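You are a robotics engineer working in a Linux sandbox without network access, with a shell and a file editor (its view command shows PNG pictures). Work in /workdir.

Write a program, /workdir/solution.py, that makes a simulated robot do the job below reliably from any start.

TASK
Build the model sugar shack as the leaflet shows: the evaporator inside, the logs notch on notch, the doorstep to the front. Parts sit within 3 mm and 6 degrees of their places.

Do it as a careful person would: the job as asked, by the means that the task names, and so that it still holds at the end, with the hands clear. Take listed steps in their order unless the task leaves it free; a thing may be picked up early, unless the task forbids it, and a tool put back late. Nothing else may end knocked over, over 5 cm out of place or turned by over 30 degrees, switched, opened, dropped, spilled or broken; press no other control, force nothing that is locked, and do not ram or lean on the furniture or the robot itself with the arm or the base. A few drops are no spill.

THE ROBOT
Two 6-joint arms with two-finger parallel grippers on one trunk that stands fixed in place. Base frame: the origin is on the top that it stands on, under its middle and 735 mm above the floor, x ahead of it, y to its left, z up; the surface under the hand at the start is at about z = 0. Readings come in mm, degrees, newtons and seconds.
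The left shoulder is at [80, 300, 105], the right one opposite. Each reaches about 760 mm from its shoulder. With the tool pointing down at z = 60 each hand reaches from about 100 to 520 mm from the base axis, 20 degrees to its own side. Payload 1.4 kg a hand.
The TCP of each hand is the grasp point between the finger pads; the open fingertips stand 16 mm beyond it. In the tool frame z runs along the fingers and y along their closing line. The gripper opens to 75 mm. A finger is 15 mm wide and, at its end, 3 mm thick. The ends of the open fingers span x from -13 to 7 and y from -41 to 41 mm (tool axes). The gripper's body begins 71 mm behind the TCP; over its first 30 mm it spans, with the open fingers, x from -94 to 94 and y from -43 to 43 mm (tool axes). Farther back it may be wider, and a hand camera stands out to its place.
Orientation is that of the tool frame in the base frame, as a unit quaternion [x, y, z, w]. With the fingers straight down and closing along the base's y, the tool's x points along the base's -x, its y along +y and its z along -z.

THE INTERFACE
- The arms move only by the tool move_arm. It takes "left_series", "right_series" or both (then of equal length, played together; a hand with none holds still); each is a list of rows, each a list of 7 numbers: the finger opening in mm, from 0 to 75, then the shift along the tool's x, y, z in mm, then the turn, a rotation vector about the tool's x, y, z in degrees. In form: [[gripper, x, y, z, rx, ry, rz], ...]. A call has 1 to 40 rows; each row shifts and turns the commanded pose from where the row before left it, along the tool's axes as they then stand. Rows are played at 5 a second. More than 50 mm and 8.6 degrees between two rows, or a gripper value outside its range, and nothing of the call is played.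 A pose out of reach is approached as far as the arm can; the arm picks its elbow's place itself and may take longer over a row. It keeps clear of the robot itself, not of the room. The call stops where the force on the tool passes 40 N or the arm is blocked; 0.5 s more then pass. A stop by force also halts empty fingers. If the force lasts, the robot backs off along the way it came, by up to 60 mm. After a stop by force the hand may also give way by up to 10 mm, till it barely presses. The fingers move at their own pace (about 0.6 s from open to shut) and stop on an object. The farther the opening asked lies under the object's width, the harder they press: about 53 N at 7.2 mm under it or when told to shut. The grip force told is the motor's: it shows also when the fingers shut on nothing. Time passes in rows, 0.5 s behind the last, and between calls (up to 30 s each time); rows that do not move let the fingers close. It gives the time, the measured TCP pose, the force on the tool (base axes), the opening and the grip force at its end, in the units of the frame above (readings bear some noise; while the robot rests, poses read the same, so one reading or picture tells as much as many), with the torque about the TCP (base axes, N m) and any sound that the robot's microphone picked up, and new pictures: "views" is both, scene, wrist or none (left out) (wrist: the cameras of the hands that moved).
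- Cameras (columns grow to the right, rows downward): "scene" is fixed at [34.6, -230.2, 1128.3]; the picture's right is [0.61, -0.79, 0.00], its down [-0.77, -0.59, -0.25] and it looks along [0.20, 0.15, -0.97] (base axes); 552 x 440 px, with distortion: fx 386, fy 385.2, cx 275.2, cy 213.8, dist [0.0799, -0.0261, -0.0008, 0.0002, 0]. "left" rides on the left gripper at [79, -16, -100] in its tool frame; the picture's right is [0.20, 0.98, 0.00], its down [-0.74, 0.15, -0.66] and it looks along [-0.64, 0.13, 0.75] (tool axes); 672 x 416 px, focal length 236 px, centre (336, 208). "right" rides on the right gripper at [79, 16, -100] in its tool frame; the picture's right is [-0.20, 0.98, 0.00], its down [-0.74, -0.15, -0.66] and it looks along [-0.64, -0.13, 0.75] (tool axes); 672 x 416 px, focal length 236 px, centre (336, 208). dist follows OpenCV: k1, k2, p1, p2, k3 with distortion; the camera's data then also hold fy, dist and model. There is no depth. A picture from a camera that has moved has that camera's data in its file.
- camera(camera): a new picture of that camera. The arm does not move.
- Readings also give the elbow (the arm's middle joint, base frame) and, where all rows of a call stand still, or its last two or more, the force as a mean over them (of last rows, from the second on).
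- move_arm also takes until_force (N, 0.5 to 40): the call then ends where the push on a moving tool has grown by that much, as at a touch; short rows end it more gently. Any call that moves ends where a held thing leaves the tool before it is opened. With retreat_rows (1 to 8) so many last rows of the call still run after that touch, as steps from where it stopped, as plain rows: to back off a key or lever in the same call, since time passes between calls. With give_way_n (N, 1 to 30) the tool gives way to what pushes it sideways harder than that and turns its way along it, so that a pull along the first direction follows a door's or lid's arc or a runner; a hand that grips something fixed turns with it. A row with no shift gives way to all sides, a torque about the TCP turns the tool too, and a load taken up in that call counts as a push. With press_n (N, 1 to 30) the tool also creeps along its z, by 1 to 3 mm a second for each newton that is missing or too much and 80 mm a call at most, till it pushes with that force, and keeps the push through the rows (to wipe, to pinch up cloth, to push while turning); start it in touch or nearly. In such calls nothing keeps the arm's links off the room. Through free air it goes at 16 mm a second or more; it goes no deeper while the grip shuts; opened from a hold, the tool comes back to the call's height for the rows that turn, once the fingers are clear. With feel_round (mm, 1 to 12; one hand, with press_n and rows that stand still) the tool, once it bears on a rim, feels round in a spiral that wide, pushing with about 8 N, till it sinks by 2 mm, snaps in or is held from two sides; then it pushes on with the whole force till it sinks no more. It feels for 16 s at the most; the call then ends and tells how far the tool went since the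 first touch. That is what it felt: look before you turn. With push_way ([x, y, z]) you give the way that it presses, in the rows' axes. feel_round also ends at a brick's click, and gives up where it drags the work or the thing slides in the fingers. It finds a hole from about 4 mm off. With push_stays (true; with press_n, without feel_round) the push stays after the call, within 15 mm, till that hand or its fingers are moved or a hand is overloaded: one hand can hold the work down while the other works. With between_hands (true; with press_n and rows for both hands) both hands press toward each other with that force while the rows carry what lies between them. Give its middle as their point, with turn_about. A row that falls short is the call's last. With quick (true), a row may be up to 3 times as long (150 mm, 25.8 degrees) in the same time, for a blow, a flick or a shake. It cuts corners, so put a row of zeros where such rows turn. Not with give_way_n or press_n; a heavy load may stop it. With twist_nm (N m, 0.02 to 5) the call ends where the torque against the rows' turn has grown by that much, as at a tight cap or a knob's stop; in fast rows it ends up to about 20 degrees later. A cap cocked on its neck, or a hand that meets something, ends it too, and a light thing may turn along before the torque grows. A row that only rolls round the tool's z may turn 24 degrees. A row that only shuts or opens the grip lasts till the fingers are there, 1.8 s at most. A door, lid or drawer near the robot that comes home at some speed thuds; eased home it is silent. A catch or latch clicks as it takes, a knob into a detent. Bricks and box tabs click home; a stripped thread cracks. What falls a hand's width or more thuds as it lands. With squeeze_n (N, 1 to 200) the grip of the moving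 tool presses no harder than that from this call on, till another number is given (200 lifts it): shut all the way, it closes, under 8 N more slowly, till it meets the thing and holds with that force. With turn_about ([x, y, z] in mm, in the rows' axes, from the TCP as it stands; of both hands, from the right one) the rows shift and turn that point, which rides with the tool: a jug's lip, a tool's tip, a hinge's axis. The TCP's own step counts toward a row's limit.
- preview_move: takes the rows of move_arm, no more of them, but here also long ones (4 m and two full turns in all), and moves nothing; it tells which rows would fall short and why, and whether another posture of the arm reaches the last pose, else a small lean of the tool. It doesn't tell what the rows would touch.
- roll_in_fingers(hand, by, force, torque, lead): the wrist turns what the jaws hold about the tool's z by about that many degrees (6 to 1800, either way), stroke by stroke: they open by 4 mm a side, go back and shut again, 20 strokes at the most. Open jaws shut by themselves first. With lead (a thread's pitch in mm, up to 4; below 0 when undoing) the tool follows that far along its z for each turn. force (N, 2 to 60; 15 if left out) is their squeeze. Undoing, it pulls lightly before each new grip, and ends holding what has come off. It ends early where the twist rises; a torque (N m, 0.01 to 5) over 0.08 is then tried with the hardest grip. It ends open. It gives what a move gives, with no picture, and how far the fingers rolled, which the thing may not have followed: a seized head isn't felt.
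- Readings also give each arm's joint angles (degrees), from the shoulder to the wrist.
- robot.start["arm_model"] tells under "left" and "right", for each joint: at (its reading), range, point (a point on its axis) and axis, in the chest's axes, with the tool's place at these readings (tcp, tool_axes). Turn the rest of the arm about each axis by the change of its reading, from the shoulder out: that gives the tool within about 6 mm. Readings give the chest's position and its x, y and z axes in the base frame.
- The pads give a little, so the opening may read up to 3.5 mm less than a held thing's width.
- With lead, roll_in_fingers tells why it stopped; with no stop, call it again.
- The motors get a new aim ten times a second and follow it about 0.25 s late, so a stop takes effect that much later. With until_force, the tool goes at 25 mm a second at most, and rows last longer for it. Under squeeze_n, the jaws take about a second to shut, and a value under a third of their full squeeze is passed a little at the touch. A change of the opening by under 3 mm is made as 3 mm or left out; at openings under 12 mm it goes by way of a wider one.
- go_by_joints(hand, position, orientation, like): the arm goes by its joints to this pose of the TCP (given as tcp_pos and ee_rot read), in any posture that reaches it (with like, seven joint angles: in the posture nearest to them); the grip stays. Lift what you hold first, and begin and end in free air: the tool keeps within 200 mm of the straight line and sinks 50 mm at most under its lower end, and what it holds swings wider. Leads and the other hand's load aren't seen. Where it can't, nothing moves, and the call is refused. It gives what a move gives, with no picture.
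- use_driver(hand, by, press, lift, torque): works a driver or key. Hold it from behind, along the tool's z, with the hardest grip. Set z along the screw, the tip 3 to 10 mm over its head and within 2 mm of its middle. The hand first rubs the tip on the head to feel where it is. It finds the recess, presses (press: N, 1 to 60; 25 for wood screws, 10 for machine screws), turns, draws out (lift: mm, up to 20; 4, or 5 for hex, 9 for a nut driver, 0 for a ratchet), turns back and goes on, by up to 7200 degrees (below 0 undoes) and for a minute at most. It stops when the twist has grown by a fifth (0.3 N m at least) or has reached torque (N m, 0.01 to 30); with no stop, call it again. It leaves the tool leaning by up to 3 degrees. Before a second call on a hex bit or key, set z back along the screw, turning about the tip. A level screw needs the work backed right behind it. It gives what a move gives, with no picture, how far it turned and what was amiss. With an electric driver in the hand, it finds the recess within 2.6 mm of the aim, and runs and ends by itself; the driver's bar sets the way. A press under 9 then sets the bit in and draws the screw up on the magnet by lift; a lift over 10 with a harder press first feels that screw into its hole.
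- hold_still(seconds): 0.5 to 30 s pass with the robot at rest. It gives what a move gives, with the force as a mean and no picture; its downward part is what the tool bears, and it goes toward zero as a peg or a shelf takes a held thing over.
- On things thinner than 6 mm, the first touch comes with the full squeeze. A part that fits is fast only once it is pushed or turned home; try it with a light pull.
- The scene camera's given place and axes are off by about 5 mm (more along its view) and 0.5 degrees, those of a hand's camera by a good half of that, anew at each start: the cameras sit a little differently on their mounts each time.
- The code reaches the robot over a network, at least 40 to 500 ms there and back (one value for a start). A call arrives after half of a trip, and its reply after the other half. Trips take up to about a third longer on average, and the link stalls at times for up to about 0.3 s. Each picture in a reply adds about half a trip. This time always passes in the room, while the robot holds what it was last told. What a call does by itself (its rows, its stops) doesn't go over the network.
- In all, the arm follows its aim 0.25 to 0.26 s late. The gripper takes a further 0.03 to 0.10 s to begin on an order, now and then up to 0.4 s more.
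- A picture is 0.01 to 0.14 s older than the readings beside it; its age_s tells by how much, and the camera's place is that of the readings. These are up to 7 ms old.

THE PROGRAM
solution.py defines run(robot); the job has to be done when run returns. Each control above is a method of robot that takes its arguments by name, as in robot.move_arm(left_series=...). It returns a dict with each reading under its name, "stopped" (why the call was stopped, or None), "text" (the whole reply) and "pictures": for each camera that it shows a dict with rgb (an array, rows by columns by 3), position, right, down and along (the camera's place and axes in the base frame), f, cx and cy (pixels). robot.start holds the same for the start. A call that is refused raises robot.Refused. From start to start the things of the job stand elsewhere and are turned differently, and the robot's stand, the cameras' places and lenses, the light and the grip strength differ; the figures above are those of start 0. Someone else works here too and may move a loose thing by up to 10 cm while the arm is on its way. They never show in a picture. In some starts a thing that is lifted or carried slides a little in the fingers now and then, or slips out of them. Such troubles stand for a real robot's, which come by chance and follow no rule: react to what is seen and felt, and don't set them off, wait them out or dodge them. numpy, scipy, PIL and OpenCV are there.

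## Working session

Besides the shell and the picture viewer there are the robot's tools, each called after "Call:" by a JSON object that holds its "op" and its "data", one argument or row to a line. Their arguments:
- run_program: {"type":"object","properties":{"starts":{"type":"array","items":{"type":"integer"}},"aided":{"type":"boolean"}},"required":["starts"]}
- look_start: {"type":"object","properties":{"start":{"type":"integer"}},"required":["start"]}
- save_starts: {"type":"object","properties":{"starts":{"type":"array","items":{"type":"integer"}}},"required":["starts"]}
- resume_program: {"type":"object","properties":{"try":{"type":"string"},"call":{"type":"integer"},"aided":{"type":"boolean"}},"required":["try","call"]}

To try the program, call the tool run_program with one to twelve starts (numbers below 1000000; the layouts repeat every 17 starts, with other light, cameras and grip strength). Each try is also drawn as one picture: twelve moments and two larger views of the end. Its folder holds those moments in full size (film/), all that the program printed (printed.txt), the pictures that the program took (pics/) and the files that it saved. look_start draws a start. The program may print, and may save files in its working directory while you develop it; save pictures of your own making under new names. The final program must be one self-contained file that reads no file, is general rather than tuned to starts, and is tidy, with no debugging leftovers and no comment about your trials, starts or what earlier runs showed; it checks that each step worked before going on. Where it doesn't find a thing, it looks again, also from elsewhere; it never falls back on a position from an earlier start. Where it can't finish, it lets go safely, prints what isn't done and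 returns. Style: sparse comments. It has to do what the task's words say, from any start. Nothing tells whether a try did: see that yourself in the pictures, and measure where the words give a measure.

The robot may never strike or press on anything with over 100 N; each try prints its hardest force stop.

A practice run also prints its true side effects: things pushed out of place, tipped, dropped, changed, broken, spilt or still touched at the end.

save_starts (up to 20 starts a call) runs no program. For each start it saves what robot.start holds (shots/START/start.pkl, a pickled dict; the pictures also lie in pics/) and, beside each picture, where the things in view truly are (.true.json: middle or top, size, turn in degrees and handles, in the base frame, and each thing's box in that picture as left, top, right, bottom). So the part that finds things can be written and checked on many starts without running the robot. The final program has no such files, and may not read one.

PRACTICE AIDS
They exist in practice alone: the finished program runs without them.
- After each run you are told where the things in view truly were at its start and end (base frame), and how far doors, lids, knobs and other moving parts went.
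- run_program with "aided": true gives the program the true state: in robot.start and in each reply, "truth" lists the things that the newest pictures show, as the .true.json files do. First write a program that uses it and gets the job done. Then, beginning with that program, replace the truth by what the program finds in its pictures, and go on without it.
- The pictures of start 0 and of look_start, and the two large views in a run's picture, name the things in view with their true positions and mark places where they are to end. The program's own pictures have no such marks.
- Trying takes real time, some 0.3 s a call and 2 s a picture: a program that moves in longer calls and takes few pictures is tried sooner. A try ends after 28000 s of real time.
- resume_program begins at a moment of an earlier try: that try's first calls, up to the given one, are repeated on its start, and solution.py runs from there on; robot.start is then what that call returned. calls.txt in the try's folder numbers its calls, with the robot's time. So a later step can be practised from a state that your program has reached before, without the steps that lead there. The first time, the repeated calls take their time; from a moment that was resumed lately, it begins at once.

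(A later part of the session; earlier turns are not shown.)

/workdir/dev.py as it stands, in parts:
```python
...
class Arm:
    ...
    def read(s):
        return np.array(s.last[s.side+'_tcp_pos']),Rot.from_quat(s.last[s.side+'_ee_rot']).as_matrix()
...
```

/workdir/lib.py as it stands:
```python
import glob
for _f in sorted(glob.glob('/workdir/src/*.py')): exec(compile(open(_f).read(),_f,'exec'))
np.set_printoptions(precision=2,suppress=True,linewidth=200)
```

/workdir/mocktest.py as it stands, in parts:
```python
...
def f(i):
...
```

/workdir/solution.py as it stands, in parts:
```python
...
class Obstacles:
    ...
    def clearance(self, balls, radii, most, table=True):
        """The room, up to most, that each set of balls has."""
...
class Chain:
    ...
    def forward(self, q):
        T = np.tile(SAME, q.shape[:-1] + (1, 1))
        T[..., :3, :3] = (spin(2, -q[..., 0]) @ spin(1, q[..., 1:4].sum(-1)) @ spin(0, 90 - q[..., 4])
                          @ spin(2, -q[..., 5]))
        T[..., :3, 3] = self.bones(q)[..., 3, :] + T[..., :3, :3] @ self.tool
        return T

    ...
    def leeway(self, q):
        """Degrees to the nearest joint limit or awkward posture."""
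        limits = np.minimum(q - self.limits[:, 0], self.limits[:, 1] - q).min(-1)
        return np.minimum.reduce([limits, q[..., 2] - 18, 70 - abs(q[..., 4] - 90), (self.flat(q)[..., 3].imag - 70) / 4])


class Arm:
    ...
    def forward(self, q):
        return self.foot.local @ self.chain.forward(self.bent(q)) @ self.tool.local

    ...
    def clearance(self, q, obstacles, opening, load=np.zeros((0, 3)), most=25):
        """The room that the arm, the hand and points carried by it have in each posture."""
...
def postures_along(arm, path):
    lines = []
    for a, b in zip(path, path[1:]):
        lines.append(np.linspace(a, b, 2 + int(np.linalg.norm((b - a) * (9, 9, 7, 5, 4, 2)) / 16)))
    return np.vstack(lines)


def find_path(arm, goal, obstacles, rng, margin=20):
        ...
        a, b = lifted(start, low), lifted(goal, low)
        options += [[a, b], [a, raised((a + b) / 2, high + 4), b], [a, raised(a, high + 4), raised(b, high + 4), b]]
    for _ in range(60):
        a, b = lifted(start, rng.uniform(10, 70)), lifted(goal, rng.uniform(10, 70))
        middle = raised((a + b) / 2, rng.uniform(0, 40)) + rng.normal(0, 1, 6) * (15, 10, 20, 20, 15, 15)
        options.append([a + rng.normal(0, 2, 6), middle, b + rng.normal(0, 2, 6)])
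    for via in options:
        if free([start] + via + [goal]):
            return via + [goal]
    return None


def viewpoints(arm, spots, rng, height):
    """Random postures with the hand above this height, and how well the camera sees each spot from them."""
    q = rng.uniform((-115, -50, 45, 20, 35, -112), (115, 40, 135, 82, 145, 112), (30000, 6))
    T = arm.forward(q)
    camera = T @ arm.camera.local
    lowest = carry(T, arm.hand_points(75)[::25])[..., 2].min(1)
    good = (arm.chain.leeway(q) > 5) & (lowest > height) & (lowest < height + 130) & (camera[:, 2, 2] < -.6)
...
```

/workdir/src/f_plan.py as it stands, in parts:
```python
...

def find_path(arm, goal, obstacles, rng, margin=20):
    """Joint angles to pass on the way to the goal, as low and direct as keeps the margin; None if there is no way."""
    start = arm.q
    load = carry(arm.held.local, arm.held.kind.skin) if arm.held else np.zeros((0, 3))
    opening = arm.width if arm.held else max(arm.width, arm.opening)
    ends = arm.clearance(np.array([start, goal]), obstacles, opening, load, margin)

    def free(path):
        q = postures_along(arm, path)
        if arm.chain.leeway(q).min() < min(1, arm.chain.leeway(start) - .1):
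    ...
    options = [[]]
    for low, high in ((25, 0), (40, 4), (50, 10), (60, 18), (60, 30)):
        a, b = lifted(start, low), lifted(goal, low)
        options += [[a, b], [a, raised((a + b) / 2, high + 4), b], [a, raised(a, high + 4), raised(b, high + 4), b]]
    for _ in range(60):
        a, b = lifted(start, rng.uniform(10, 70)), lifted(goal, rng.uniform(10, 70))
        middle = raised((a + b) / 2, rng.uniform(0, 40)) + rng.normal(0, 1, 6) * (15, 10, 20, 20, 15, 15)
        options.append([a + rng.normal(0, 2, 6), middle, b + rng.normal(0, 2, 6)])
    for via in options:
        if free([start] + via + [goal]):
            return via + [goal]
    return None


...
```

```bash
cd /workdir && cat src/c1_vision.py src/d_belief.py; cut -c1-200 src/c0_colour.py
```

```text
COLOUR_LOW, COLOUR_STEP, COLOUR_BINS = np.array([-1.3, -1.7, -2.6]), np.array([.03, .05, .15]), np.array([100, 70, 28])
LIKELY, SURE = .8, .92  # shares of a thing's edges that the picture bears out
GREYS = np.isin(MATERIALS, ['grey', 'dark', 'white', 'steel'])
ALIKE = np.eye(len(GREYS), dtype=bool) | np.outer(GREYS, GREYS)


def colour_table():
    """Log densities of every colour bin for each material; the last stands for mirrors and what is unknown."""
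    colours = COLOUR_LOW + (np.indices(COLOUR_BINS).reshape(3, -1).T + .5) * COLOUR_STEP
    density = np.zeros((len(colours), len(COLOURS)))
    for i, material in enumerate(COLOURS):
        for share, *blob in COLOURS[material]:
            ab, al, bl = blob[6:]
            covariance = np.array([[1, ab, al], [ab, 1, bl], [al, bl, 1]]) * np.outer(blob[3:6], blob[3:6]) * 1.5
            d = colours - blob[:3]
            square = (d @ np.linalg.inv(covariance) * d).sum(1)
            density[:, i] += share * (1 + square / 9) ** -6 / np.sqrt(np.linalg.det(covariance))
    return np.float32(np.log(np.c_[density, .8 * density[:, 0] + .2 * density.mean(1)] + .3))


COLOUR_TABLE = colour_table()
WOOD = np.float32(COLOUR_TABLE[:, 0] > np.maximum(COLOUR_TABLE[:, 1:-1].max(1), 1))


def colour_features(rgb):
    red, green, blue = np.moveaxis(np.log(rgb + 6), -1, 0)
    return np.stack([red - green, green - blue, green], -1)


# ---------------------------------------------------------------- pictures

def camera_pose(picture):
    axes = np.array([picture['right'], picture['down'], picture['along']], float).T
    return pose(picture['position'], Rotation.from_matrix(axes).as_matrix())


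class View:
    """A picture with its optics. Poses handed to it are in the camera's frame."""

    def __init__(self, picture, camera, table_colour=(.3, .55, 4.7)):
        self.camera, self.rgb = camera, np.asarray(picture['rgb'], np.float32)
        self.height, self.width = self.rgb.shape[:2]
        self.focal = np.array([picture['f'], picture.get('fy', picture['f'])], float)
        self.centre = np.array([picture['cx'], picture['cy']], float) - .5
        if picture.get('dist') is not None:
            K = np.array([[self.focal[0], 0, self.centre[0]], [0, self.focal[1], self.centre[1]], [0, 0, 1]])
            self.rgb = cv2.undistort(self.rgb, K, np.array(picture['dist'], float))
        features = colour_features(cv2.GaussianBlur(self.rgb, (0, 0), .7))
        self.table_colour = self.wood_colour(features, table_colour)
        bins = np.clip((features - self.table_colour - COLOUR_LOW) / COLOUR_STEP, 0, COLOUR_BINS - 1).astype(np.int32)
        self.colour = np.ravel_multi_index(np.moveaxis(bins, -1, 0), COLOUR_BINS)
        self.wood = WOOD[self.colour]

    def wood_colour(self, features, before):
        """The table's colour, against which all others are taken."""
        pixels = self.grid(6)
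        x, y, _ = self.on_level(pixels, 0).T
        seen = features[pixels[:, 1], pixels[:, 0]][(x > 0) & (x < 650) & (abs(y) < 650)]
        wood = seen[(seen[:, 0] > .03) & (seen[:, 0] < .6) & (seen[:, 1] > .22) & (seen[:, 1] > .9 * seen[:, 0])]
        return np.median(wood, 0) if len(wood) > 250 else np.array(before)

    def grid(self, step):
        return np.mgrid[step // 2:self.height:step, step // 2:self.width:step].reshape(2, -1)[::-1].T

    def project(self, points):
        return points[..., :2] * (1 / np.maximum(points[..., 2:], 1)) * self.focal + self.centre

    def rays(self, pixels):
        return np.c_[(pixels - self.centre) / self.focal, np.ones(len(pixels))]

    def on_level(self, pixels, height):
        camera = self.camera.placed()
        rays = self.rays(pixels) @ camera[:3, :3].T
        return camera[:3, 3] + rays * (height - camera[2, 3]) / np.minimum(rays[:, 2:], -1e-6)

    def inside(self, pixels, margin=0):
        u, v = pixels[..., 0], pixels[..., 1]
        return (u >= margin) & (v >= margin) & (u <= self.width - 1 - margin) & (v <= self.height - 1 - margin)

    def at(self, image, pixels):
        u, v = (np.clip(pixels[..., i] + .5, 0, n - 1).astype(int) for i, n in enumerate((self.width, self.height)))
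        return image[v, u]

    def odds(self, pixels, material, other=-1):
        """Log odds that the pixels show the material rather than the other."""
        colour = self.at(self.colour, pixels)
        return np.clip(COLOUR_TABLE[colour, material] - COLOUR_TABLE[colour, other], -2, 2)

    def covered(self, bodies):
        """The picture's part that the bodies cover."""
        mask = np.zeros((self.height, self.width), np.uint8)
        for shape, T in bodies:
            for points, _ in shape.solids:
                points = carry(T, points)
                front, back = points[points[:, 2] > 8], points[points[:, 2] <= 8]
                if len(front):
                    cut = front[:, None] + (back - front[:, None]) * (front[:, None, 2:] - 8) / (
                        front[:, None, 2:] - back[:, 2:])
                    outline = np.int32(np.rint(self.project(np.vstack([front, cut.reshape(-1, 3)]))))
                    cv2.fillConvexPoly(mask, cv2.convexHull(outline), 1)
        return mask

    def bounds(self, shape, T):
        corners = carry(T, shape.corners)
        if corners[:, 2].min() < 5:
            return np.array([[0, 0], [self.width, self.height]]) - 1e4 * (corners[:, 2].max() < 5)
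        outline = self.project(corners)
        return np.array([outline.min(0), outline.max(0)])

    def near(self, bodies, others, margin=30):
        """Those of the others that may overlap the bodies in the picture."""
        own = np.vstack([self.bounds(*body) for body in bodies])
        low, high = own.min(0) - margin, own.max(0) + margin
        return [other for other in others for a, b in [self.bounds(*other)] if ((a < high) & (b > low)).all()]

    def cast(self, bodies, pixels):
        """Depth, body, material and normal seen at the pixels."""
        rays = self.rays(pixels)
        depth, body = np.full(len(rays), np.inf), np.full(len(rays), -1)
        material, normal = np.full(len(rays), -1), np.zeros((len(rays), 3))
        for i, (shape, T) in enumerate(bodies):
            low, high = self.bounds(shape, T)
            near = np.flatnonzero(((pixels >= low) & (pixels <= high)).all(1))
            if len(near):
                t, face = shape.cast(-T[:3, 3] @ T[:3, :3], rays[near] @ T[:3, :3])
                closer = t < depth[near]
                near, face = near[closer], face[closer]
                depth[near], body[near] = t[closer], i
                material[near], normal[near] = shape.face_material[face], shape.planes[face, :3] @ T[:3, :3].T
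        return depth, body, material, normal

    def appearance(self, kinds, hiders):
        """Pixels that parts (kind, pose) should show, what share of them that is, and the mean odds of their colours."""
        points = np.vstack([carry(T, kind.surface[0]) for kind, T in kinds])
        normals = np.vstack([kind.surface[1] @ T[:3, :3].T for kind, T in kinds])
        materials = np.concatenate([kind.surface[2] for kind, _ in kinds])
        area = np.maximum(-(points * normals).sum(1), 0) * self.focal.prod() / np.maximum(points[:, 2], 40) ** 3
        pixels = self.project(points)
        shown = np.flatnonzero((area > 0) & (points[:, 2] > 10) & self.inside(pixels))
        if not len(shown):
            return 0, 0, 0
        depth, body = self.cast([(kind.shape, T) for kind, T in kinds] + hiders, pixels[shown])[:2]
        bare = depth > points[shown, 2] - 1
        area[shown[~bare & (body < len(kinds))]] = 0
        shown = shown[bare]
        seen = area[shown].sum() + 1e-9
        return seen, seen / (area.sum() + 1e-9), area[shown] @ self.odds(pixels[shown], materials[shown]) / seen

    def edge_points(self, bodies, hiders, spacing):
        """Points on the bodies' visible edges, with their outward normals and the materials on both sides."""
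        found = []
        for i, (shape, T) in enumerate(bodies):
            ends = carry(T, shape.corners)[shape.edges]
            facing = (shape.sides @ T[:3, :3].T * ends[:, :1]).sum(2) < 0
            use = (facing[:, 0] != facing[:, 1]) | (facing[:, 0] & shape.sharp)
            use = np.flatnonzero(use & (ends[:, :, 2].min(1) > 10))
            run = np.diff(self.project(ends[use]), axis=1)[:, 0]
            length = np.linalg.norm(run, axis=1) + 1e-9
            count = np.where(length > 1.5, np.clip(np.round(length / spacing), 1, 150), 0).astype(int)
            k = np.repeat(np.arange(len(use)), count)
            share = (np.arange(len(k)) - (np.cumsum(count) - count)[k] + .5) / count[k]
            a, b = ends[use[k], 0], ends[use[k], 1]
            share = share * a[:, 2] / (share * a[:, 2] + (1 - share) * b[:, 2])
            found.append(np.c_[a + (b - a) * share[:, None], (run / length[:, None])[k, ::-1] * (1, -1),
                               np.minimum(length / np.maximum(count, 1) / spacing, 1)[k], shape.drawn[use[k]],
                               np.full(len(k), i)])
        found = np.vstack(found)
        found = found[self.inside(self.project(found[:, :3]), 3)]
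        points, normals, drawn = found[:, :3], found[:, 3:5], found[:, 6] > 0
        pixels = self.project(points)
        seen = self.cast(bodies + hiders, np.vstack([pixels - .4 * normals, pixels + .4 * normals]))
        depth, body, material, normal = (np.stack(np.split(a, 2)) for a in seen)
        miss = np.abs(depth - points[:, 2])
        own = (body == found[:, 7]) & (miss < 1 + .02 * points[:, 2])
        flip = own[1] & (~own[0] | (miss[1] < miss[0]))
        normals = np.where(flip[:, None], -normals, normals)
        inner, outer = np.where(flip, material[::-1], material)
        beyond = np.where(flip, depth[0], depth[1]) - points[:, 2]
        differs = (inner != outer) | ((normal[0] * normal[1]).sum(1) < .72) | (beyond > 2 + .02 * points[:, 2])
        keep = own.any(0) & (differs | drawn) & (beyond > -1 - .02 * points[:, 2])
        return dict(points=points[keep], pixels=pixels[keep], normals=normals[keep], weight=found[keep, 5],
                    inner=inner[keep], outer=outer[keep])

    def edge_scores(self, edges, reach):
        """How much each place along the edge points' normals looks like that edge, in half-pixel steps."""
        steps = np.arange(-reach - 4, reach + 4.1, .5)
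        grid = edges['pixels'][:, None] + edges['normals'][:, None] * steps[:, None]
        along = edges['normals'][:, None, ::-1] * (1.2, -1.2)
        colour = sum(cv2.remap(self.rgb, np.float32(grid + k * along), None, cv2.INTER_LINEAR,
                               borderMode=cv2.BORDER_REPLICATE) for k in (-1, 0, 1)) / 3
        contrast = np.linalg.norm(colour[:, 10:-6] - colour[:, 6:-10], axis=2)
        strength = contrast / (contrast + 6 + .12 * colour[:, 8:-8].mean(2))
        total = np.cumsum(self.odds(grid, edges['inner'][:, None], edges['outer'][:, None]), axis=1)
        drop = ((total[:, 7:-9] - total[:, 1:-15]) - (total[:, 14:-2] - total[:, 8:-8])) / 6 / 3.5
        agreement = np.where(ALIKE[edges['inner'], edges['outer']][:, None], .45, np.clip(.15 + drop, .02, 1))
        return strength * agreement * self.inside(grid[:, 8:-8], 1), contrast

    def fit(self, bodies, start, prior, hiders, spacing=4):
        """Move bodies, given relative to a frame, as one onto their edges in the picture.

        The prior is the covariance of the frame's error along its own axes."""
        frame, stiffness = start, np.linalg.inv(prior)
        for stage, width in enumerate((0, 0, 2.2, 1.3, .8)):
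            edges = self.edge_points([(shape, frame @ T) for shape, T in bodies], hiders, spacing)
            if len(edges['points']) < 8:
                return None
            p, n, weight = edges['points'], edges['normals'] * self.focal, edges['weight']
            pull = np.c_[n, -(n * p[:, :2]).sum(1) / p[:, 2]] / p[:, 2:] @ frame[:3, :3]
            J = np.c_[pull, np.cross(carry(inv(frame), p), pull)]
            moved = pose_twist(inv(start) @ frame)
            if not width:
                wander = np.percentile(np.sqrt(((J @ prior) * J).sum(1)), 80)
                reach = int(np.clip(2.5 * wander, 4, 8 if stage else 45))
                scores = self.edge_scores(edges, reach)[0] * weight[:, None]
                frame = frame @ twist_pose(best_shift(scores, J, moved, stiffness, reach))
                continue
            reach = int(2.5 * width + 1.5)
            scores, contrast = self.edge_scores(edges, reach)
            steps = np.arange(-reach, reach + .1, .5)
            peak = (contrast[:, 1:-1] >= contrast[:, :-2]) & (contrast[:, 1:-1] >= contrast[:, 2:])
            k = 1 + (scores[:, 1:-1] * peak * np.exp(-.5 * (steps[1:-1] / (1.5 * width)) ** 2)).argmax(1)
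            rows = np.arange(len(k))
            a, b, c = (contrast[rows, k + i] for i in (-1, 0, 1))
            offset = steps[k] + np.clip(.25 * (c - a) / np.maximum(2 * b - a - c, 1e-6), -.25, .25)
            quality = scores[rows, k] * peak[rows, k - 1]
            shift = np.zeros(6)
            for _ in range(4):
                close = np.clip(1 - ((offset - J @ shift) / (2.5 * width)) ** 2, 0, 1) ** 2
                trusted = J.T * weight * quality * close
                shift = np.linalg.solve(trusted @ J + stiffness, trusted @ offset - stiffness @ moved)
            frame = frame @ twist_pose(shift)
        matched = (np.abs(offset - J @ shift) < 1.2) & (quality > .08)
        return Fit(frame=frame, information=trusted @ J, pull=trusted @ (offset - J @ shift), edges=edges,
                   matched=matched, count=weight.sum(), match=weight @ matched / weight.sum(),
                   score=weight @ (quality * close) / weight.sum())

    def match(self, parts, T, prior, hiders):
        """Fit parts (kind, pose relative to T) to the picture; None if they are hardly in view."""
        hiders = self.near([(kind.shape, T @ local) for kind, local in parts], hiders, 80)
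        area, share, _ = self.appearance([(kind, T @ local) for kind, local in parts], hiders)
        if area < 60 or share < .2 and area < 1500:
            return None
        fit = self.fit([(kind.shape, local) for kind, local in parts], T, prior, hiders, np.clip(area ** .5 / 25, 2.5, 6))
        if fit is None or fit.count < 15:
            return None
        fit.area, fit.share, fit.colour = self.appearance([(kind, fit.frame @ local) for kind, local in parts], hiders)
        fit.match *= np.clip(.7 + .3 * fit.colour, 0, 1)
        fit.merit = fit.count * (fit.match - .7)
        return fit

    def guesses(self, kind, rest, free, rng):
        """Poses at which the free pixels show this kind's colours with bare table in front, best first."""
        points, normals, materials = kind.surface
        rest = shifted(rest, -carry(rest, points).mean(0) * (1, 1, 0))
        points, normals = carry(rest, points), normals @ rest[:3, :3].T
        telling = (normals[:, 2] > -.5 * np.linalg.norm(normals, axis=1)) & (materials != MATERIALS.index('any'))
        use = rng.permutation(np.flatnonzero(telling))[:110]
        points, normals, materials = points[use], np.float32(normals[use]), materials[use]
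        size, top, camera = kind.shape.size, points[:, 2].max(), self.camera.placed()
        border, outward = footprint(carry(rest, kind.shape.corners), 6 + size / 60)

        def merit(guess):
            T = np.tile(SAME, (len(guess), 1, 1))
            T[:, :3, :3], T[:, :2, 3] = spin(2, guess[:, 2]), guess[:, :2]
            T = np.float32(inv(camera) @ T)
            eye = -np.einsum('gk,gkj->gj', T[:, :3, 3], T[:, :3, :3])
            area = np.maximum(eye @ normals.T - (points * normals).sum(1), 0)
            pixels = self.project(carry(T, points))
            seen = area * self.inside(pixels) * self.at(free, pixels)
            own = (seen * self.odds(pixels, materials)).sum(1) / (.7 * area + .3 * seen + 1e-9).sum(1)
            pixels = self.project(carry(T, border))
            shown = (eye @ outward.T > -6 * camera[2, 3] / top) * self.inside(pixels) * self.at(free, pixels)
            bare = (shown * self.at(self.wood, pixels)).sum(1) / (shown.sum(1) + 1)
            return own * bare ** 2

        pixels = self.grid(2)
        odds = np.max([self.odds(pixels, m) for m in np.unique(materials)], 0) * self.at(free, pixels)
        radius = size * self.focal[0] / camera[2, 3] / 2
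        blobs = cv2.GaussianBlur(np.maximum(odds, 0).reshape((self.height // 2, -1)), (0, 0), 1 + radius / 16).ravel()
        places = self.on_level(pixels, rng.choice(points[:, 2], (len(pixels), 1)))[:, :2]
        chance = np.maximum(blobs - .25, 0) * self.at(cv2.blur(self.wood, (int(2 * radius) + 9,) * 2), pixels) ** 2
        chance = np.float64(chance) * in_reach(places) * (np.linalg.norm(places - camera[:2, 3], axis=1) < 2 * camera[2, 3])
        if np.count_nonzero(chance) < 6:
            return
        guess = np.c_[places[rng.choice(len(chance), 2500, p=chance / chance.sum())], rng.uniform(*kind.yaws, 2500)]
        guess[:, :2] += rng.normal(0, size / 30, (len(guess), 2))
        merits = merit(guess)
        for _ in range(kind.count + 3):
            keep = np.argsort(-merits)[:300]
            guess, merits = guess[keep], np.minimum(merits[keep], merit(guess[keep]))
            first = best = guess[merits.argmax()]
            if merits.max() < .1:
                return
            for width in (1, .6, .35, .2):
                tries = best + np.r_[np.zeros((1, 3)), rng.normal(0, width, (120, 3))] * (size / 12, size / 12, 14)
                scores = merit(tries)
                best = tries[scores.argmax()]
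            if scores.max() > .25:
                yield pose((*best[:2], 0)) @ turn(Z, best[2]) @ rest
            for place in (first, best):
                merits[np.linalg.norm(guess[:, :2] - place[:2], axis=1) < size / 8] = 0


def footprint(corners, margin):
    """Points on the table round a lying shape, and their outward directions."""
    foot = corners[corners[:, 2] < 14, :2]
    foot = foot[ConvexHull(foot).vertices]
    sides = np.roll(foot, -1, 0) - foot
    length = np.linalg.norm(sides, axis=1)
    along = np.linspace(0, length.sum(), 28, endpoint=False)
    k = np.searchsorted(np.cumsum(length), along)
    points = np.r_[foot[k] + sides[k] * (1 - (np.cumsum(length)[k] - along) / length[k])[:, None], foot]
    outward = (sides / length[:, None])[:, ::-1] * (1, -1)
    outward = np.r_[outward[k], np.roll(outward, 1, 0)]
    return np.c_[points + margin * outward, np.zeros(len(points))], np.c_[outward, np.zeros(len(points))]


def in_reach(places):
    return (places[..., 0] > -90) & (np.hypot(places[..., 0] - 60, abs(places[..., 1]) - 300) < 740)


def best_shift(scores, J, moved, stiffness, reach):
    """Search the pose shift under which most edge points land on edges, narrowing a cloud of guesses."""
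    rng, mean = np.random.default_rng(0), np.zeros(6)
    cloud = np.linalg.inv(stiffness + (J.T @ J) / len(J) / reach ** 2 * 2)
    pick = np.arange(0, len(J), 1 + len(J) // 160)
    scores, J = np.float32(scores[pick]), J[pick]
    for _ in range(7 if reach > 8 else 3):
        blur = max(1, round(1.2 * np.sqrt(((J @ cloud) * J).sum(1).mean())))
        smooth = cv2.blur(cv2.dilate(scores, np.ones((1, blur))), (blur | 1, 1))
        smooth[:, [0, -1]] = smooth.mean(1, keepdims=True)
        guesses = mean + rng.standard_normal((600, 6)) @ np.linalg.cholesky(cloud).T
        k = np.clip(np.rint(2 * (guesses @ J.T + reach)), 0, scores.shape[1] - 1).astype(int)
        total = guesses + moved
        merit = smooth[np.arange(len(J)), k].mean(1) - .003 * ((total @ stiffness) * total).sum(1)
        best = guesses[np.argsort(-merit)[:30]]
        mean, cloud = best.mean(0), np.cov(best.T) + .12 * cloud
    return mean
# ---------------------------------------------------------------- estimating poses

class Belief:
    """One Kalman filter over the errors of the arms, the cameras and the things."""

    def __init__(self):
        self.P = np.zeros((0, 0))
        self.members = []

    def add(self, member, covariance):
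        member.slot = np.arange(len(covariance)) + len(self.P)
        self.members.append(member)
        self.P = block_diag(self.P, covariance)

    def remove(self, member):
        self.members.remove(member)
        self.P = np.delete(np.delete(self.P, member.slot, 0), member.slot, 1)
        for other in self.members:
            other.slot = other.slot - len(member.slot) * (other.slot > member.slot[0])

    def doubt(self, J):
        return J @ self.P @ J.T

    def renew(self, member, J, noise):
        """The member's error becomes J times all errors, plus noise."""
        self.P[member.slot] = J @ self.P
        self.P[:, member.slot] = self.P @ J.T
        self.P[np.ix_(member.slot, member.slot)] += noise

    def update(self, J, information, pull):
        """Take in a measurement, given as its information and that times its residual."""
        cross = self.P @ J.T
        gain = cross @ np.linalg.inv(np.eye(len(J)) + information @ J @ cross)
        self.P -= gain @ information @ cross.T
        self.P = (self.P + self.P.T) / 2
        errors = gain @ pull
        for member in self.members:
            member.correct(errors[member.slot])


class Frame:
    """An uncertain pose relative to a parent (None for the table); its error is taken along its own axes."""

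    def __init__(self, belief, parent, local, covariance):
        self.belief, self.parent, self.local = belief, parent, local
        belief.add(self, covariance)

    def correct(self, error):
        self.local = self.local @ twist_pose(error)

    def placed(self):
        return self.parent.placed() @ self.local if self.parent else self.local

    def jacobian(self):
        J = adjoint(inv(self.local)) @ self.parent.jacobian() if self.parent else np.zeros((6, len(self.belief.P)))
        J[:, self.slot] += np.eye(6)
        return J

    def seen_from(self, other):
        """Its pose in the other's frame, and that pose's Jacobian."""
        if other is None:
            return self.placed(), self.jacobian()
        T = inv(other.placed()) @ self.placed()
        return T, self.jacobian() - adjoint(inv(T)) @ other.jacobian()

    def attach(self, parent, noise):
        self.local, J = self.seen_from(parent)
        self.parent = parent
        self.belief.renew(self, J, noise)

    def loosen(self, noise, keep=1.):
        self.belief.renew(self, keep * np.eye(len(self.belief.P))[self.slot], noise)

    def constrain(self, other, T, covariance):
        """Learn that its pose in the other's frame is near T."""
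        now, J = self.seen_from(other)
        information = np.linalg.inv(covariance)
        self.belief.update(J, information, information @ pose_twist(inv(now) @ T))
# ---------------------------------------------------------------- colours

# Per material, blobs of log(red / green), log(green / blue) and log(green), each less the table's:
# share, mean, standard deviations, correlations.
COLOURS = {
    'table': [(.79, 0, .01, -.01, .024, .045, .16, .43, -.35, -.14),
              (.19, 0, .01, -.01, .024, .045, .16, .43, -.35, -.14),
              (.02, -.08, -.2, .19, .059, .097, .24, .85, -.72, -.58)],
    'light wood': [(.87, .18, .05, -.35, .04, .089, .21, .54, -.52, -.25),
                   (.13, .23, .22, -.75, .058, .103, .25, .65, -.55, -.6)],
    'dark wood': [(.82, .13, -.23, -.75, .066, .083, .22, .73, -.44, -.38),
                  (.18, .13, -.03, -.9, .106, .113, .34, .43, -.6, -.54)],
    'green': [(.92, -.42, -.02, -.17, .028, .048, .19, -.37, -.15, -.01),
              (.08, -.27, .15, -.77, .126, .153, .35, .03, -.1, -.78)],
    'red': [(.57, .73, -.3, -.86, .072, .06, .2, .38, -.38, -.48),
            (.43, .49, -.33, -.61, .142, .091, .25, .41, -.74, -.51)],
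    'blue': [(.73, -.5, -.8, -.48, .086, .071, .21, .86, -.28, -.26),
             (.27, -.3, -.62, -.79, .085, .098, .3, .86, .31, .19)],
    'yellow': [(.64, .03, .6, .11, .028, .174, .17, .36, -.52, -.04),
               (.36, .14, .77, -.45, .051, .219, .26, .26, -.66, .16)],
    'grey': [(.87, -.16, -.34, -.31, .056, .084, .31, .85, -.59, -.48),
             (.13, -.36, -.69, -.72, .113, .122, .27, .89, -.47, -.55)],
    'dark': [(.68, -.01, -.12, -1.41, .051, .116, .27, .71, -.25, -.1),
             (.32, -.14, -.39, -1.08, .053, .083, .21, .77, -.04, .12)],
    'white': [(.62, -.19, -.4, .33, .029, .042, .24, .41, -.45, -.38),
              (.38, 0, -.23, -.44, .263, .109, .33, -.38, -.66, -.15)],
    'steel': [(.68, -.22, -.44, -.32, .03, .043, .37, .43, -.28, -.05),
              (.2, -.13, -.34, -.32, .062, .087, .2, .85, -.04, -.04),
              (.12, -.02, -.11, -.41, .041, .096, .16, .71, .05, .02)],
}
```

```bash
cd /workdir && cat spy.py x_dev.py cfg.py mock.py mocktest.py
```

```text
import pickle,time,traceback,os,copy
np.set_printoptions(precision=2,suppress=True,linewidth=220)
LOG=open('trace.txt','w');B=None
def say(*a): print(*a,file=LOG,flush=True)
def now(): return max(a.reply['time_s'] for a in B.arms)
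def tw(T): v=pose_twist(T);return np.r_[v[:3],np.degrees(v[3:])]
def wrap(cls,name,before=None,after=None):
    f=getattr(cls,name)
    def g(s,*a,**k):
        c=before(s,*a,**k) if before else None
        r=f(s,*a,**k)
        if after: after(c,r,s,*a,**k)
        return r
    setattr(cls,name,g)
def world_err(A,T): return np.r_[A[:3,3]-T[:3,3],np.degrees(Rotation.from_matrix(A[:3,:3]@T[:3,:3].T).as_rotvec())]
wrap(Arm,'nudge',lambda s,g:(s.q,s.aim),lambda c,r,s,g:say('   nudge z%.1f'%s.forward(g)[2,3],'err',world_err(s.tool.placed(),s.forward(g)),'dq',s.q-g,'lag',s.aim-s.q))
wrap(Arm,'travel',None,lambda c,r,s,p,*a:say('  travel',s.side,'t%.0f'%now(),len(p),'to',s.tool.placed()[:3,3].round(),'q',s.q.round(),'err',world_err(s.tool.placed(),s.forward(p[-1]))[:3]))
wrap(Arm,'grip',None,lambda c,r,s,o:say('  grip',o,'->',s.width,s.reply[s.side+'_grasp_force']))
_m=View.match
def m(s,parts,T,prior,hiders):
    f=_m(s,parts,T,prior,hiders)
    if f: f.kind=parts[0][0];f.thing=None;f.start=T;s.__dict__.setdefault('fits',[]).append(f)
    return f
View.match=m
def learned(c,r,s,view,thing,fit): fit.thing=thing
wrap(Scene,'learn',None,learned)
def save_view(view,tag):
    s=1.5;im=cv2.resize(view.rgb[:,:,::-1].astype(np.uint8),None,fx=s,fy=s,interpolation=cv2.INTER_CUBIC)
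    for f in view.__dict__.get('fits',[]):
        if f.thing or getattr(f,'show',0):
            for p,m in zip(f.edges['pixels'],f.matched): cv2.circle(im,tuple(np.int32(((p+.5)*s-.5)*16)),12,((255,255,0) if f.thing else (0,255,255)) if m else (255,0,255),-1,cv2.LINE_AA,4)
    os.makedirs('ov',exist_ok=True);cv2.imwrite('ov/%s.jpg'%tag,im[::-1,::-1],[1,90])
N=[0]
def looked(c,view,s,arm,*a,**k):
    N[0]+=1;save_view(view,'%03d'%N[0])
    say('  look #%d'%N[0],arm.side,'call',CALLS[0],'shift',world_err(arm.tool.placed(),c[0]),' '.join('%s%.2f'%(f.kind.name[:3],f.match) for f in view.__dict__.get('fits',[]) if f.thing),'+',[t.kind.name for t in s.scene.things if t not in c[1]],'-',[t.kind.name for t in c[1] if t not in s.scene.things],'?',[t.kind.name for t in s.scene.things if t.doubted])
    for t in s.scene.all_of(BASE):
        if t in c[2] and t.seen_in is view: say('       base shift rel tool',world_err(c[0]@inv(arm.tool.placed())@t.placed(),c[2][t]))
wrap(Builder,'look',lambda s,arm,*a,**k:(arm.tool.placed(),list(s.scene.things),{t:t.placed() for t in s.scene.things}),looked)
def held(c,r,s,view,arm):
    L=view.__dict__.get('fits',[])[c[0]:]
    for f in L: f.show=1;say('       held fit m%.2f n%d'%(f.match,f.count),'tool-axes shift',world_err(arm.camera.local@f.frame,arm.camera.local@f.start),'belief shift',world_err(arm.held.local,c[1]) if arm.held else None)
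wrap(Scene,'follow_held',lambda s,view,arm:(len(view.__dict__.get('fits',[])),arm.held.local),held)
def checked(c,r,s,view,thing,*a):
    for f in view.__dict__.get('fits',[])[c:]: f.show=1;say('  CHECK',r,'m%.2f n%d share %.1f'%(f.match,f.count,f.share),tw(inv(f.start)@f.frame))
    save_view(view,'%03d'%N[0])
wrap(Scene,'check_seat',lambda s,view,*a:len(view.__dict__.get('fits',[])),checked)
def planned(c,g,s,step):
    T=g.thing.placed()@g.grasp;say(' PLAN',step.kind.name,g.arm.side,'cost %.1f'%g.cost,'at',g.thing.placed()[:3,3].round(),'grasp',g.grasp[:3,3].round(),'w',g.width,'tilt %.0f'%np.degrees(np.arccos(-T[2,2].clip(-1,1))),'spot',None if g.spot is None else g.spot[:3,3].round(),'cpu %.1f'%(time.process_time()-c))
wrap(Builder,'plan',lambda s,step:time.process_time(),planned)
wrap(Builder,'build',lambda s,step:say('STEP',s.steps.index(step),step.kind.name,'t%.0f'%now(),'call',CALLS[0]))
wrap(Builder,'put',lambda s,*a,**k:say(' PUT call',CALLS[0]))
wrap(Builder,'lower',None,lambda c,r,s,arm,tool,gate:say('  LOWER',r,'err',world_err(arm.tool.placed(),tool(0))))
wrap(Builder,'search',lambda s,kinds,*a:say(' SEARCH',[k.name for k in kinds]),lambda c,r,s,*a:say(' searched; missing',[k.name for k in s.scene.missing()],'t%.0f'%now(),[(t.kind.name[:3],*t.placed()[:2,3].round().astype(int).tolist()) for t in s.scene.things]))
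_ti=Trouble.__init__
def ti(s,*a): say(' TROUBLE',*a,'call',CALLS[0]);_ti(s,*a)
Trouble.__init__=ti
CALLS=[0]
class Count:
    def __init__(s,r): s.r=r;s.start=r.start;s.Refused=r.Refused
    def __getattr__(s,n):
        def f(**k):
            CALLS[0]+=1;return getattr(s.r,n)(**k)
        return f
def spy_run(robot):
    global B
    if type(robot).__name__!='Mock':
        from dev import Log
        robot=Log(robot)
    B=Builder(Count(robot));cfg={};exec(open('/workdir/cfg.py').read(),cfg)
    if cfg.get('STEPS'): B.steps=B.steps[:cfg['STEPS']]
    try: B.run()
    except Exception: say(traceback.format_exc());print(traceback.format_exc()[-600:])
    say('END t%.0f'%now(),'calls',CALLS[0],'pics',N[0],'cpu %.0f'%time.process_time())
    print('t%.0f'%now(),'calls',CALLS[0],'pics',N[0])
_run=run
def run(robot):
    import sys;sys.path.insert(0,'/workdir')
    exec(open('/workdir/spy.py').read(),globals())
    spy_run(robot)
STEPS=4
from lib import *
import geo
class Mock:
    class Refused(Exception): pass
    def __init__(s,i):
        s.start=geo.load(i);s.cmd={c:read_pose(s.start,c) for c in('left','right')};s.g={c:75. for c in s.cmd};s.t=0;s.calls=0;s.pics=0;s.block=0
        s.ch={c:Chain(s.start['arm_model'][c],np.array(s.start['chest position'])) for c in s.cmd};s.q={c:s.ch[c].inverse(s.cmd[c]) for c in s.cmd};s.rng=np.random.default_rng(0)
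    def track(s,c):
        a=s.ch[c].inverse(s.cmd[c]);r=np.array([.17,.6,.55,.42,.38,.35])*s.rng.uniform(.8,1.2,6);s.q[c]=np.clip(s.q[c],a-r,a+r)
    def reply(s,cams=()):
        o={'stopped':None,'time_s':s.t,'pictures':{c:s.start['pictures'][c] for c in cams}};s.pics+=len(cams);s.calls+=1
        for c,q in s.q.items():
            T=s.ch[c].forward(q);j=s.ch[c].mirrored(q).round(1).tolist();o[c+'_joint angles']=j[:2]+[0]+j[2:]
            o[c+'_tcp_pos']=T[:3,3].round(1).tolist();o[c+'_ee_rot']=Rotation.from_matrix(T[:3,:3]).as_quat().round(3).tolist();o[c+'_opening']=max(s.g[c],s.block if s.g[c]<s.block-5 else 0);o[c+'_force']=[0,0,0];o[c+'_grasp_force']=0
        return o
    def move_arm(s,views='none',**kw):
        cams=[]
        for c in s.cmd:
            rows=kw.get(c+'_series')
            if rows is None: continue
            assert 0<len(rows)<=40
            for r in rows:
                assert np.linalg.norm(r[1:4])<50 and np.linalg.norm(r[4:])<8.6 and 0<=r[0]<=75,r
                s.cmd[c]=s.cmd[c]@twist_pose(np.r_[r[1:4],np.radians(r[4:])]);s.g[c]=r[0];s.track(c)
            s.t+=.2*len(rows)+.5
            if views=='wrist': cams.append(c)
        return s.reply(cams)
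    def go_by_joints(s,hand,position,orientation,like):
        s.cmd[hand]=pose(position,Rotation.from_quat(orientation).as_matrix());s.track(hand);s.t+=.8;return s.reply()
    def camera(s,camera): return {'pictures':{camera:s.start['pictures'][camera]}}
import os,sys;os.environ['OMP_NUM_THREADS']='1';os.environ['OPENBLAS_NUM_THREADS']='1'
import mock,lib,pickle,numpy as np,cv2
from multiprocessing import Pool
def f(i):
    g={};exec(compile(open('/workdir/solution.py').read(),'/workdir/solution.py','exec'),g)
    R=mock.Mock(i);L=pickle.load(open(f'/workdir/shots/{i}/things.pkl','rb'));os.makedirs(f'/tmp/mock{i}',exist_ok=True);os.chdir(f'/tmp/mock{i}')
    Scene=g['Scene'];rgb=np.zeros((8,8,3))
    def observe(s,picture,camera,kinds=(),focus=None):
        if not s.things:
            for k in g['KINDS']:
                for n,T,e in sorted([l for l in L if l[0]==k.name],key=lambda l:-l[2])[:k.count] or [(0,lib.pose((560,-110,0))@lib.turn(lib.Z,-90),0)]:
                    t=g['Thing'](s.belief,k);t.lay(T,1,1);t.evidence=5;s.things.append(t)
        v=g['Fit'](rgb=rgb,camera=camera)
        for t in s.things: t.seen_in=v
        return v
    Scene.observe=observe;Scene.calibrate=lambda *a:None;Scene.follow_held=lambda *a:None;Scene.check_seat=lambda *a:True;Scene.match=lambda *a:None
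    take=g['Builder'].take
    def t(s,gr,*a): R.block=gr.width-1;return take(s,gr,*a)
    g['Builder'].take=t
    exec(open('/workdir/spy.py').read().replace("exec(open('/workdir/cfg.py').read(),cfg)","0"),g);g['spy_run'](R);os.chdir('/workdir')
    T=open(f'/tmp/mock{i}/trace.txt').read().split('\n')
    print(i,[l for l in T if 'TROUBLE' in l or 'END' in l],[l.split()[1] for l in T if 'PLAN' in l and 'spot None' not in l],'max plan cpu',max(float(l.split()[-1]) for l in T if 'PLAN' in l),flush=True)
if __name__=='__main__':
    with Pool(2) as p: p.map(f,[int(a) for a in sys.argv[1:]] or range(17),1)
```

```bash
cd /workdir && python3 build.py x_dev.py && for i in 3 11 12 15 0; do echo == $i; grep -n -B6 -m1 "no free way" /tmp/mock$i/trace.txt | cut -c1-220; done; cat lib.py build.py plot.py
```

```text
== 3
87-  look #13 right call 70 shift [ 0.18  0.18 -0.15  0.01 -0.01 -0.  ]  + [] - [] ? []
88-       base shift rel tool [-0.2  -0.2   0.14 -0.01  0.01  0.  ]
89-STEP 1 evaporator t87 call 70
90- PLAN evaporator left cost 0.3 at [ 255. -147.    0.] grasp [ 3.  0. 30.] w 23.4 tilt 20 spot None cpu 0.0
91-   nudge z431.4 err [ 0.12  0.34 -0.05  0.05 -0.02  0.08] dq [ 0.01 -0.01 -0.03  0.08  0.1   0.  ] lag [ 0.17 -0.65  0.5  -0.49 -0.48 -0.35]
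92-  travel right t93 1 to [ 170. -600.  431.] q [ 70. -12.  62.  62.  90.   0.] err [ 0.12  0.34 -0.05]
93: TROUBLE the left arm finds no free way call 72
== 11
86-   nudge z83.3 err [ 0.52 -0.39  2.51 -0.19 -0.24 -0.  ] dq [-0.   -0.2  -0.34  0.24  0.   -0.  ] lag [ 0.   -0.56 -0.43  0.36 -0.    0.  ]
87-   nudge z94.9 err [ 0.52 -0.37  1.16 -0.06 -0.08 -0.  ] dq [-0.    0.03 -0.32  0.19  0.   -0.01] lag [ 0.   -0.09 -0.45  0.41 -0.    0.01]
88-  look #13 left call 71 shift [-0.08  0.08 -0.01  0.01  0.02 -0.  ]  + [] - [] ? []
89-       base shift rel tool [ 0.11 -0.1   0.02 -0.01 -0.02  0.  ]
90-STEP 1 evaporator t80 call 71
91- PLAN evaporator left cost 0.3 at [ 170. -213.    0.] grasp [ 3.  0. 30.] w 23.4 tilt 20 spot None cpu 0.0
92: TROUBLE the left arm finds no free way call 71
== 12
85-   nudge z83.1 err [ 0.12 -0.06  1.84 -0.11 -0.17 -0.  ] dq [-0.   -0.21 -0.15  0.15  0.   -0.  ] lag [ 0.   -0.54 -0.62  0.45 -0.    0.  ]
86-   nudge z94.8 err [ 0.25 -0.23  0.9  -0.06 -0.09 -0.01] dq [ 0.01 -0.03 -0.17  0.1  -0.   -0.  ] lag [-0.01 -0.03 -0.6   0.5   0.    0.  ]
87-  look #13 left call 70 shift [-0.38  0.28  0.1   0.06  0.09  0.  ]  + [] - [] ? []
88-       base shift rel tool [ 0.53 -0.38 -0.01 -0.06 -0.09 -0.  ]
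89-STEP 1 evaporator t85 call 70
90- PLAN evaporator left cost 0.3 at [ 253. -150.    0.] grasp [ 3.  0. 30.] w 23.4 tilt 20 spot None cpu 0.0
91: TROUBLE the left arm finds no free way call 70
== 15
58-   nudge z60.7 err [-0.36 -0.55  0.9  -0.04  0.01  0.01] dq [-0.01 -0.16  0.03  0.18 -0.01 -0.  ] lag [ 0.01 -0.55 -0.64  0.35  0.01  0.  ]
59-   nudge z66.7 err [ 0.36  0.59  1.05  0.09 -0.06  0.  ] dq [-0.   -0.02 -0.27  0.18 -0.   -0.  ] lag [ 0.   -0.72 -0.43  0.38  0.    0.  ]
60-   nudge z74.5 err [-0.19 -0.34  1.62  0.08 -0.06 -0.  ] dq [ 0.   -0.26 -0.07  0.23 -0.01 -0.  ] lag [-0.   -0.53 -0.63  0.37  0.01  0.  ]
61-  look #10 right call 48 shift [ 0.08  0.17  0.09  0.04 -0.03  0.01]  + [] - [] ? []
62-       base shift rel tool [-0.1  -0.25 -0.25 -0.04  0.03 -0.01]
63- PUT call 48
64: TROUBLE the right arm finds no free way call 48
== 0
103-   nudge z38.0 err [ 0.31  0.11  1.69  0.05 -0.23  0.  ] dq [-0.01 -0.26 -0.08  0.09  0.01 -0.01] lag [ 0.01 -0.47 -0.54  0.43 -0.01  0.01]
104-   nudge z44.0 err [-0.12  0.02  0.44 -0.    0.05  0.  ] dq [-0.01 -0.01 -0.09  0.15  0.   -0.01] lag [ 0.01 -0.7  -0.59  0.44 -0.    0.01]
105-   nudge z51.8 err [ 0.21  0.04  1.09  0.01 -0.05 -0.  ] dq [ 0.   -0.06 -0.18  0.19  0.   -0.  ] lag [-0.   -0.71 -0.57  0.41 -0.    0.  ]
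106-  look #15 right call 85 shift [ 0.36  0.09  0.51  0.01 -0.05  0.01]  + [] - [] ? []
107-       base shift rel tool [-0.36 -0.09 -0.52 -0.01  0.05 -0.01]
108- PUT call 85
109: TROUBLE the right arm finds no free way call 85
import glob
for _f in sorted(glob.glob('/workdir/src/*.py')): exec(compile(open(_f).read(),_f,'exec'))
np.set_printoptions(precision=2,suppress=True,linewidth=200)
import sys,glob
def source(extra=(),skip=()):
    return '\n\n'.join(open(f).read() for f in sorted(glob.glob('/workdir/src/*.py')) if not any(s in f for s in skip))+''.join('\n\n'+open(f).read() for f in extra)
if __name__=='__main__':
    open('/workdir/solution.py','w').write(source(sys.argv[1:]))
import cv2,numpy as np
COL=[(0,0,0),(255,0,0),(0,160,0),(0,0,255),(200,0,200),(0,160,200),(160,160,0)]
def panel(curves,w=900,h=170,lim=None,grid=.5,xlim=None,title='',line=True):
    im=np.full((h,w,3),255,np.uint8)
    xs=np.concatenate([np.asarray(c[0],float) for c in curves]);ys=np.concatenate([np.asarray(c[1],float) for c in curves])
    x0,x1=xlim or (xs.min(),xs.max());y0,y1=lim or (ys.min(),ys.max())
    P=lambda x,y:(int(25+(x-x0)/(x1-x0+1e-9)*(w-30)),int(h-4-(y-y0)/(y1-y0+1e-9)*(h-8)))
    for g in np.arange(np.ceil(y0/grid),y1/grid+1e-9)*grid:
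        cv2.line(im,P(x0,g),P(x1,g),(120,120,120) if abs(g)<1e-6 else (220,220,220));cv2.putText(im,'%g'%round(g,3),(0,P(x0,g)[1]+3),0,.3,(0,0,0))
    for k,c in enumerate(curves):
        cols=c[2] if len(c)>2 else [k]*len(c[0]);pts=[P(x,y) for x,y in zip(c[0],c[1])]
        if line: cv2.polylines(im,[np.int32(pts)],False,(170,170,170),1,cv2.LINE_AA)
        for p,i in zip(pts,cols): cv2.circle(im,p,2,COL[int(i)%7],-1,cv2.LINE_AA)
    cv2.putText(im,title+'  x %.3g..%.3g'%(x0,x1),(30,12),0,.4,(0,0,0));return im
def save(rows,f='/tmp/a.png'): cv2.imwrite(f,np.vstack([np.hstack(r) for r in rows]))
```

```bash
cd /workdir && cat > /tmp/diag.py <<'EOF'
import sys;sys.path.insert(0,'/workdir')
import mocktest,re
src=open('/workdir/solution.py').read()
src=src.replace("""            return via + [goal]
    return None""","""            return via + [goal]
    print('ends',ends,'start',start,'goal',goal,'leeway',arm.chain.leeway(np.array([start,goal])))
    for via in options[:8]:
        q=postures_along(arm,[start]+via+[goal]);places = arm.forward(q)[:, :3, 3]
        away = np.linalg.norm(places[:, None] - places[[0, -1]], axis=2)
        need = np.minimum((ends - 1 + .15 * away).min(1), margin - 1)
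        c=arm.clearance(q, obstacles, opening, load, margin);k=(c-need).argmin()
        print(len(via),len(q),'lee %.1f'%arm.chain.leeway(q).min(),'worst',k,c[k].round(1),need[k].round(1),places[k].round())
    raise SystemExit
    return None""")
open('/tmp/sol_diag.py','w').write(src)
import builtins
_o=builtins.open
def o(f,*a,**k): return _o('/tmp/sol_diag.py' if f=='/workdir/solution.py' else f,*a,**k)
builtins.open=o
for i in map(int,sys.argv[1:]):
    try: mocktest.f(i)
    except SystemExit: pass
EOF
python3 /tmp/diag.py 3 11 15 0 2>&1 | cut -c1-200
```

```text
ends [20.   17.89] start [-69.99 -12.    62.01  61.91  90.     0.  ] goal [ 65.32  41.85  61.09  58.88  79.53 -30.22] leeway [26.09 29.12]
0 84 lee 26.1 worst 78 1.9 19.0 [ 317. -112.   84.]
2 97 lee 17.5 worst 88 16.3 19.0 [ 294. -126.   99.]
3 99 lee 17.5 worst 88 17.3 19.0 [ 316. -112.  113.]
4 105 lee 17.5 worst 97 15.9 19.0 [ 256. -146.  107.]
2 107 lee 9.5 worst 90 18.2 19.0 [364. -77. 145.]
3 108 lee 9.5 worst 94 17.8 19.0 [ 328. -105.  139.]
4 119 lee 9.5 worst 109 15.6 19.0 [ 256. -145.  127.]
2 101 lee 13.5 worst 84 17.6 19.0 [336. -95. 145.]
Traceback (most recent call last):
  File "/tmp/diag.py", line 21, in <module>
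    try: mocktest.f(i)
         ~~~~~~~~~~^^^
  File "/workdir/mocktest.py", line 6, in f
    R=mock.Mock(i);L=pickle.load(open(f'/workdir/shots/{i}/things.pkl','rb'));os.makedirs(f'/tmp/mock{i}',exist_ok=True);os.chdir(f'/tmp/mock{i}')
  File "/workdir/mock.py", line 6, in __init__
    s.start=geo.load(i);s.cmd={c:read_pose(s.start,c) for c in('left','right')};s.g={c:75. for c in s.cmd};s.t=0;s.calls=0;s.pics=0;s.block=0
            ~~~~~~~~^^^
  File "/workdir/geo.py", line 3, in load
    def load(i): return pickle.load(open(f'shots/{i}/start.pkl','rb'))
                                    ~~~~^^^^^^^^^^^^^^^^^^^^^^^^^^^^^
  File "/tmp/diag.py", line 18, in o
    def o(f,*a,**k): return _o('/tmp/sol_diag.py' if f=='/workdir/solution.py' else f,*a,**k)
                            ~~^^^^^^^^^^^^^^^^^^^^^^^^^^^^^^^^^^^^^^^^^^^^^^^^^^^^^^^^^^^^^^^
FileNotFoundError: [Errno 2] No such file or directory: 'shots/11/start.pkl'
```

```bash
cd /workdir && python3 - <<'EOF'
s=open('src/f_plan.py').read()
s=s.replace("def find_path(arm, goal, obstacles, rng, margin=20):\n    \"\"\"Joint angles to pass on the way to the goal, as low and direct as keeps the margin; None if there is no way.\"\"\"",
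"def find_path(arm, goal, obstacles, rng):\n    \"\"\"Joint angles to pass on the way to the goal, as low and direct as keeps a margin; None if there is no way.\"\"\"")
s=s.replace("obstacles, opening, load, margin)\n\n    def free(path):","obstacles, opening, load)\n\n    def free(path, margin):")
s=s.replace("need = np.minimum((ends - 1 + .15 * away).min(1), margin - 1)\n        return all((arm.clearance(q[k::4], obstacles, opening, load, margin) >= need[k::4]).all()",
"need = np.minimum((ends - 1.5 + margin / 130 * away).min(1), margin)\n        return all((arm.clearance(q[k::4], obstacles, opening, load, margin + 1) >= need[k::4]).all()")
s=s.replace("""    for via in options:
        if free([start] + via + [goal]):
            return via + [goal]
""","""    for margin, count in ((19, 16), (14, 30), (10, None), (6, None)):
        for via in options[:count]:
            if free([start] + via + [goal], margin):
                return via + [goal]
""")
open('src/f_plan.py','w').write(s)
EOF
python3 build.py x_dev.py && time python3 mocktest.py 2>&1 | grep "^[0-9]" | cut -c1-330
```

```text
1 [' TROUBLE no hand can bring the gable to its place call 566', ' TROUBLE no hand can bring the gable to its place call 566', ' TROUBLE no hand can bring the gable to its place call 566', 'END t605 calls 601 pics 82 cpu 17'] ['gable'] max plan cpu 2.3
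0 ['END t881 calls 858 pics 112 cpu 43'] ['chimney'] max plan cpu 24.2
2 ['END t934 calls 897 pics 116 cpu 77'] ['gable', 'chimney'] max plan cpu 30.8
3 ['END t883 calls 843 pics 112 cpu 83'] ['chimney'] max plan cpu 20.8
4 ['END t868 calls 843 pics 112 cpu 102'] ['gable'] max plan cpu 4.1
6 ['END t936 calls 902 pics 116 cpu 159'] ['gable', 'chimney'] max plan cpu 36.2
7 ['END t870 calls 848 pics 112 cpu 182'] ['roof'] max plan cpu 2.0
5 [' TROUBLE no hand can bring the gable to its place call 597', ' TROUBLE no hand can bring the gable to its place call 597', ' TROUBLE no hand can bring the gable to its place call 597', ' TROUBLE no hand can bring the gable to its place call 597', 'END t631 calls 597 pics 83 cpu 193'] [] max plan cpu 2.0
8 [' TROUBLE no hand can bring the gable to its place call 607', ' TROUBLE no hand can bring the gable to its place call 607', ' TROUBLE no hand can bring the gable to its place call 607', ' TROUBLE no hand can bring the gable to its place call 607', 'END t627 calls 607 pics 83 cpu 208'] [] max plan cpu 2.1
9 [' TROUBLE no hand can bring the gable to its place call 642', ' TROUBLE no hand can bring the gable to its place call 642', ' TROUBLE no hand can bring the gable to its place call 642', ' TROUBLE no hand can bring the gable to its place call 642', 'END t667 calls 642 pics 87 cpu 230'] ['short'] max plan cpu 18.8
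11 ['END t820 calls 825 pics 108 cpu 248'] [] max plan cpu 3.4
10 [' TROUBLE no hand can bring the gable to its place call 607', ' TROUBLE no hand can bring the gable to its place call 607', ' TROUBLE no hand can bring the gable to its place call 607', ' TROUBLE no hand can bring the gable to its place call 607', 'END t629 calls 607 pics 83 cpu 256'] [] max plan cpu 3.4
12 [' TROUBLE no hand can bring the gable to its place call 595', ' TROUBLE no hand can bring the gable to its place call 595', ' TROUBLE no hand can bring the gable to its place call 595', ' TROUBLE no hand can bring the gable to its place call 595', 'END t593 calls 595 pics 83 cpu 263'] [] max plan cpu 2.1
14 ['END t858 calls 836 pics 108 cpu 286'] [] max plan cpu 2.9
15 ['END t937 calls 908 pics 116 cpu 310'] ['roof', 'cupola'] max plan cpu 2.6
16 [' TROUBLE no hand can bring the cupola to its place call 684', ' TROUBLE no hand can bring the cupola to its place call 684', ' TROUBLE no hand can bring the cupola to its place call 684', ' TROUBLE no hand can bring the cupola to its place call 684', 'END t708 calls 684 pics 93 cpu 345'] [] max plan cpu 2.2
13 [' TROUBLE no hand can bring the gable to its place call 713', ' TROUBLE no hand can bring the gable to its place call 713', ' TROUBLE no hand can bring the gable to its place call 713', ' TROUBLE no hand can bring the gable to its place call 713', 'END t747 calls 713 pics 95 cpu 346'] ['short', 'short', 'short'] max plan cpu
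real	5m54.223s
user	11m21.796s
sys	0m11.180s
```

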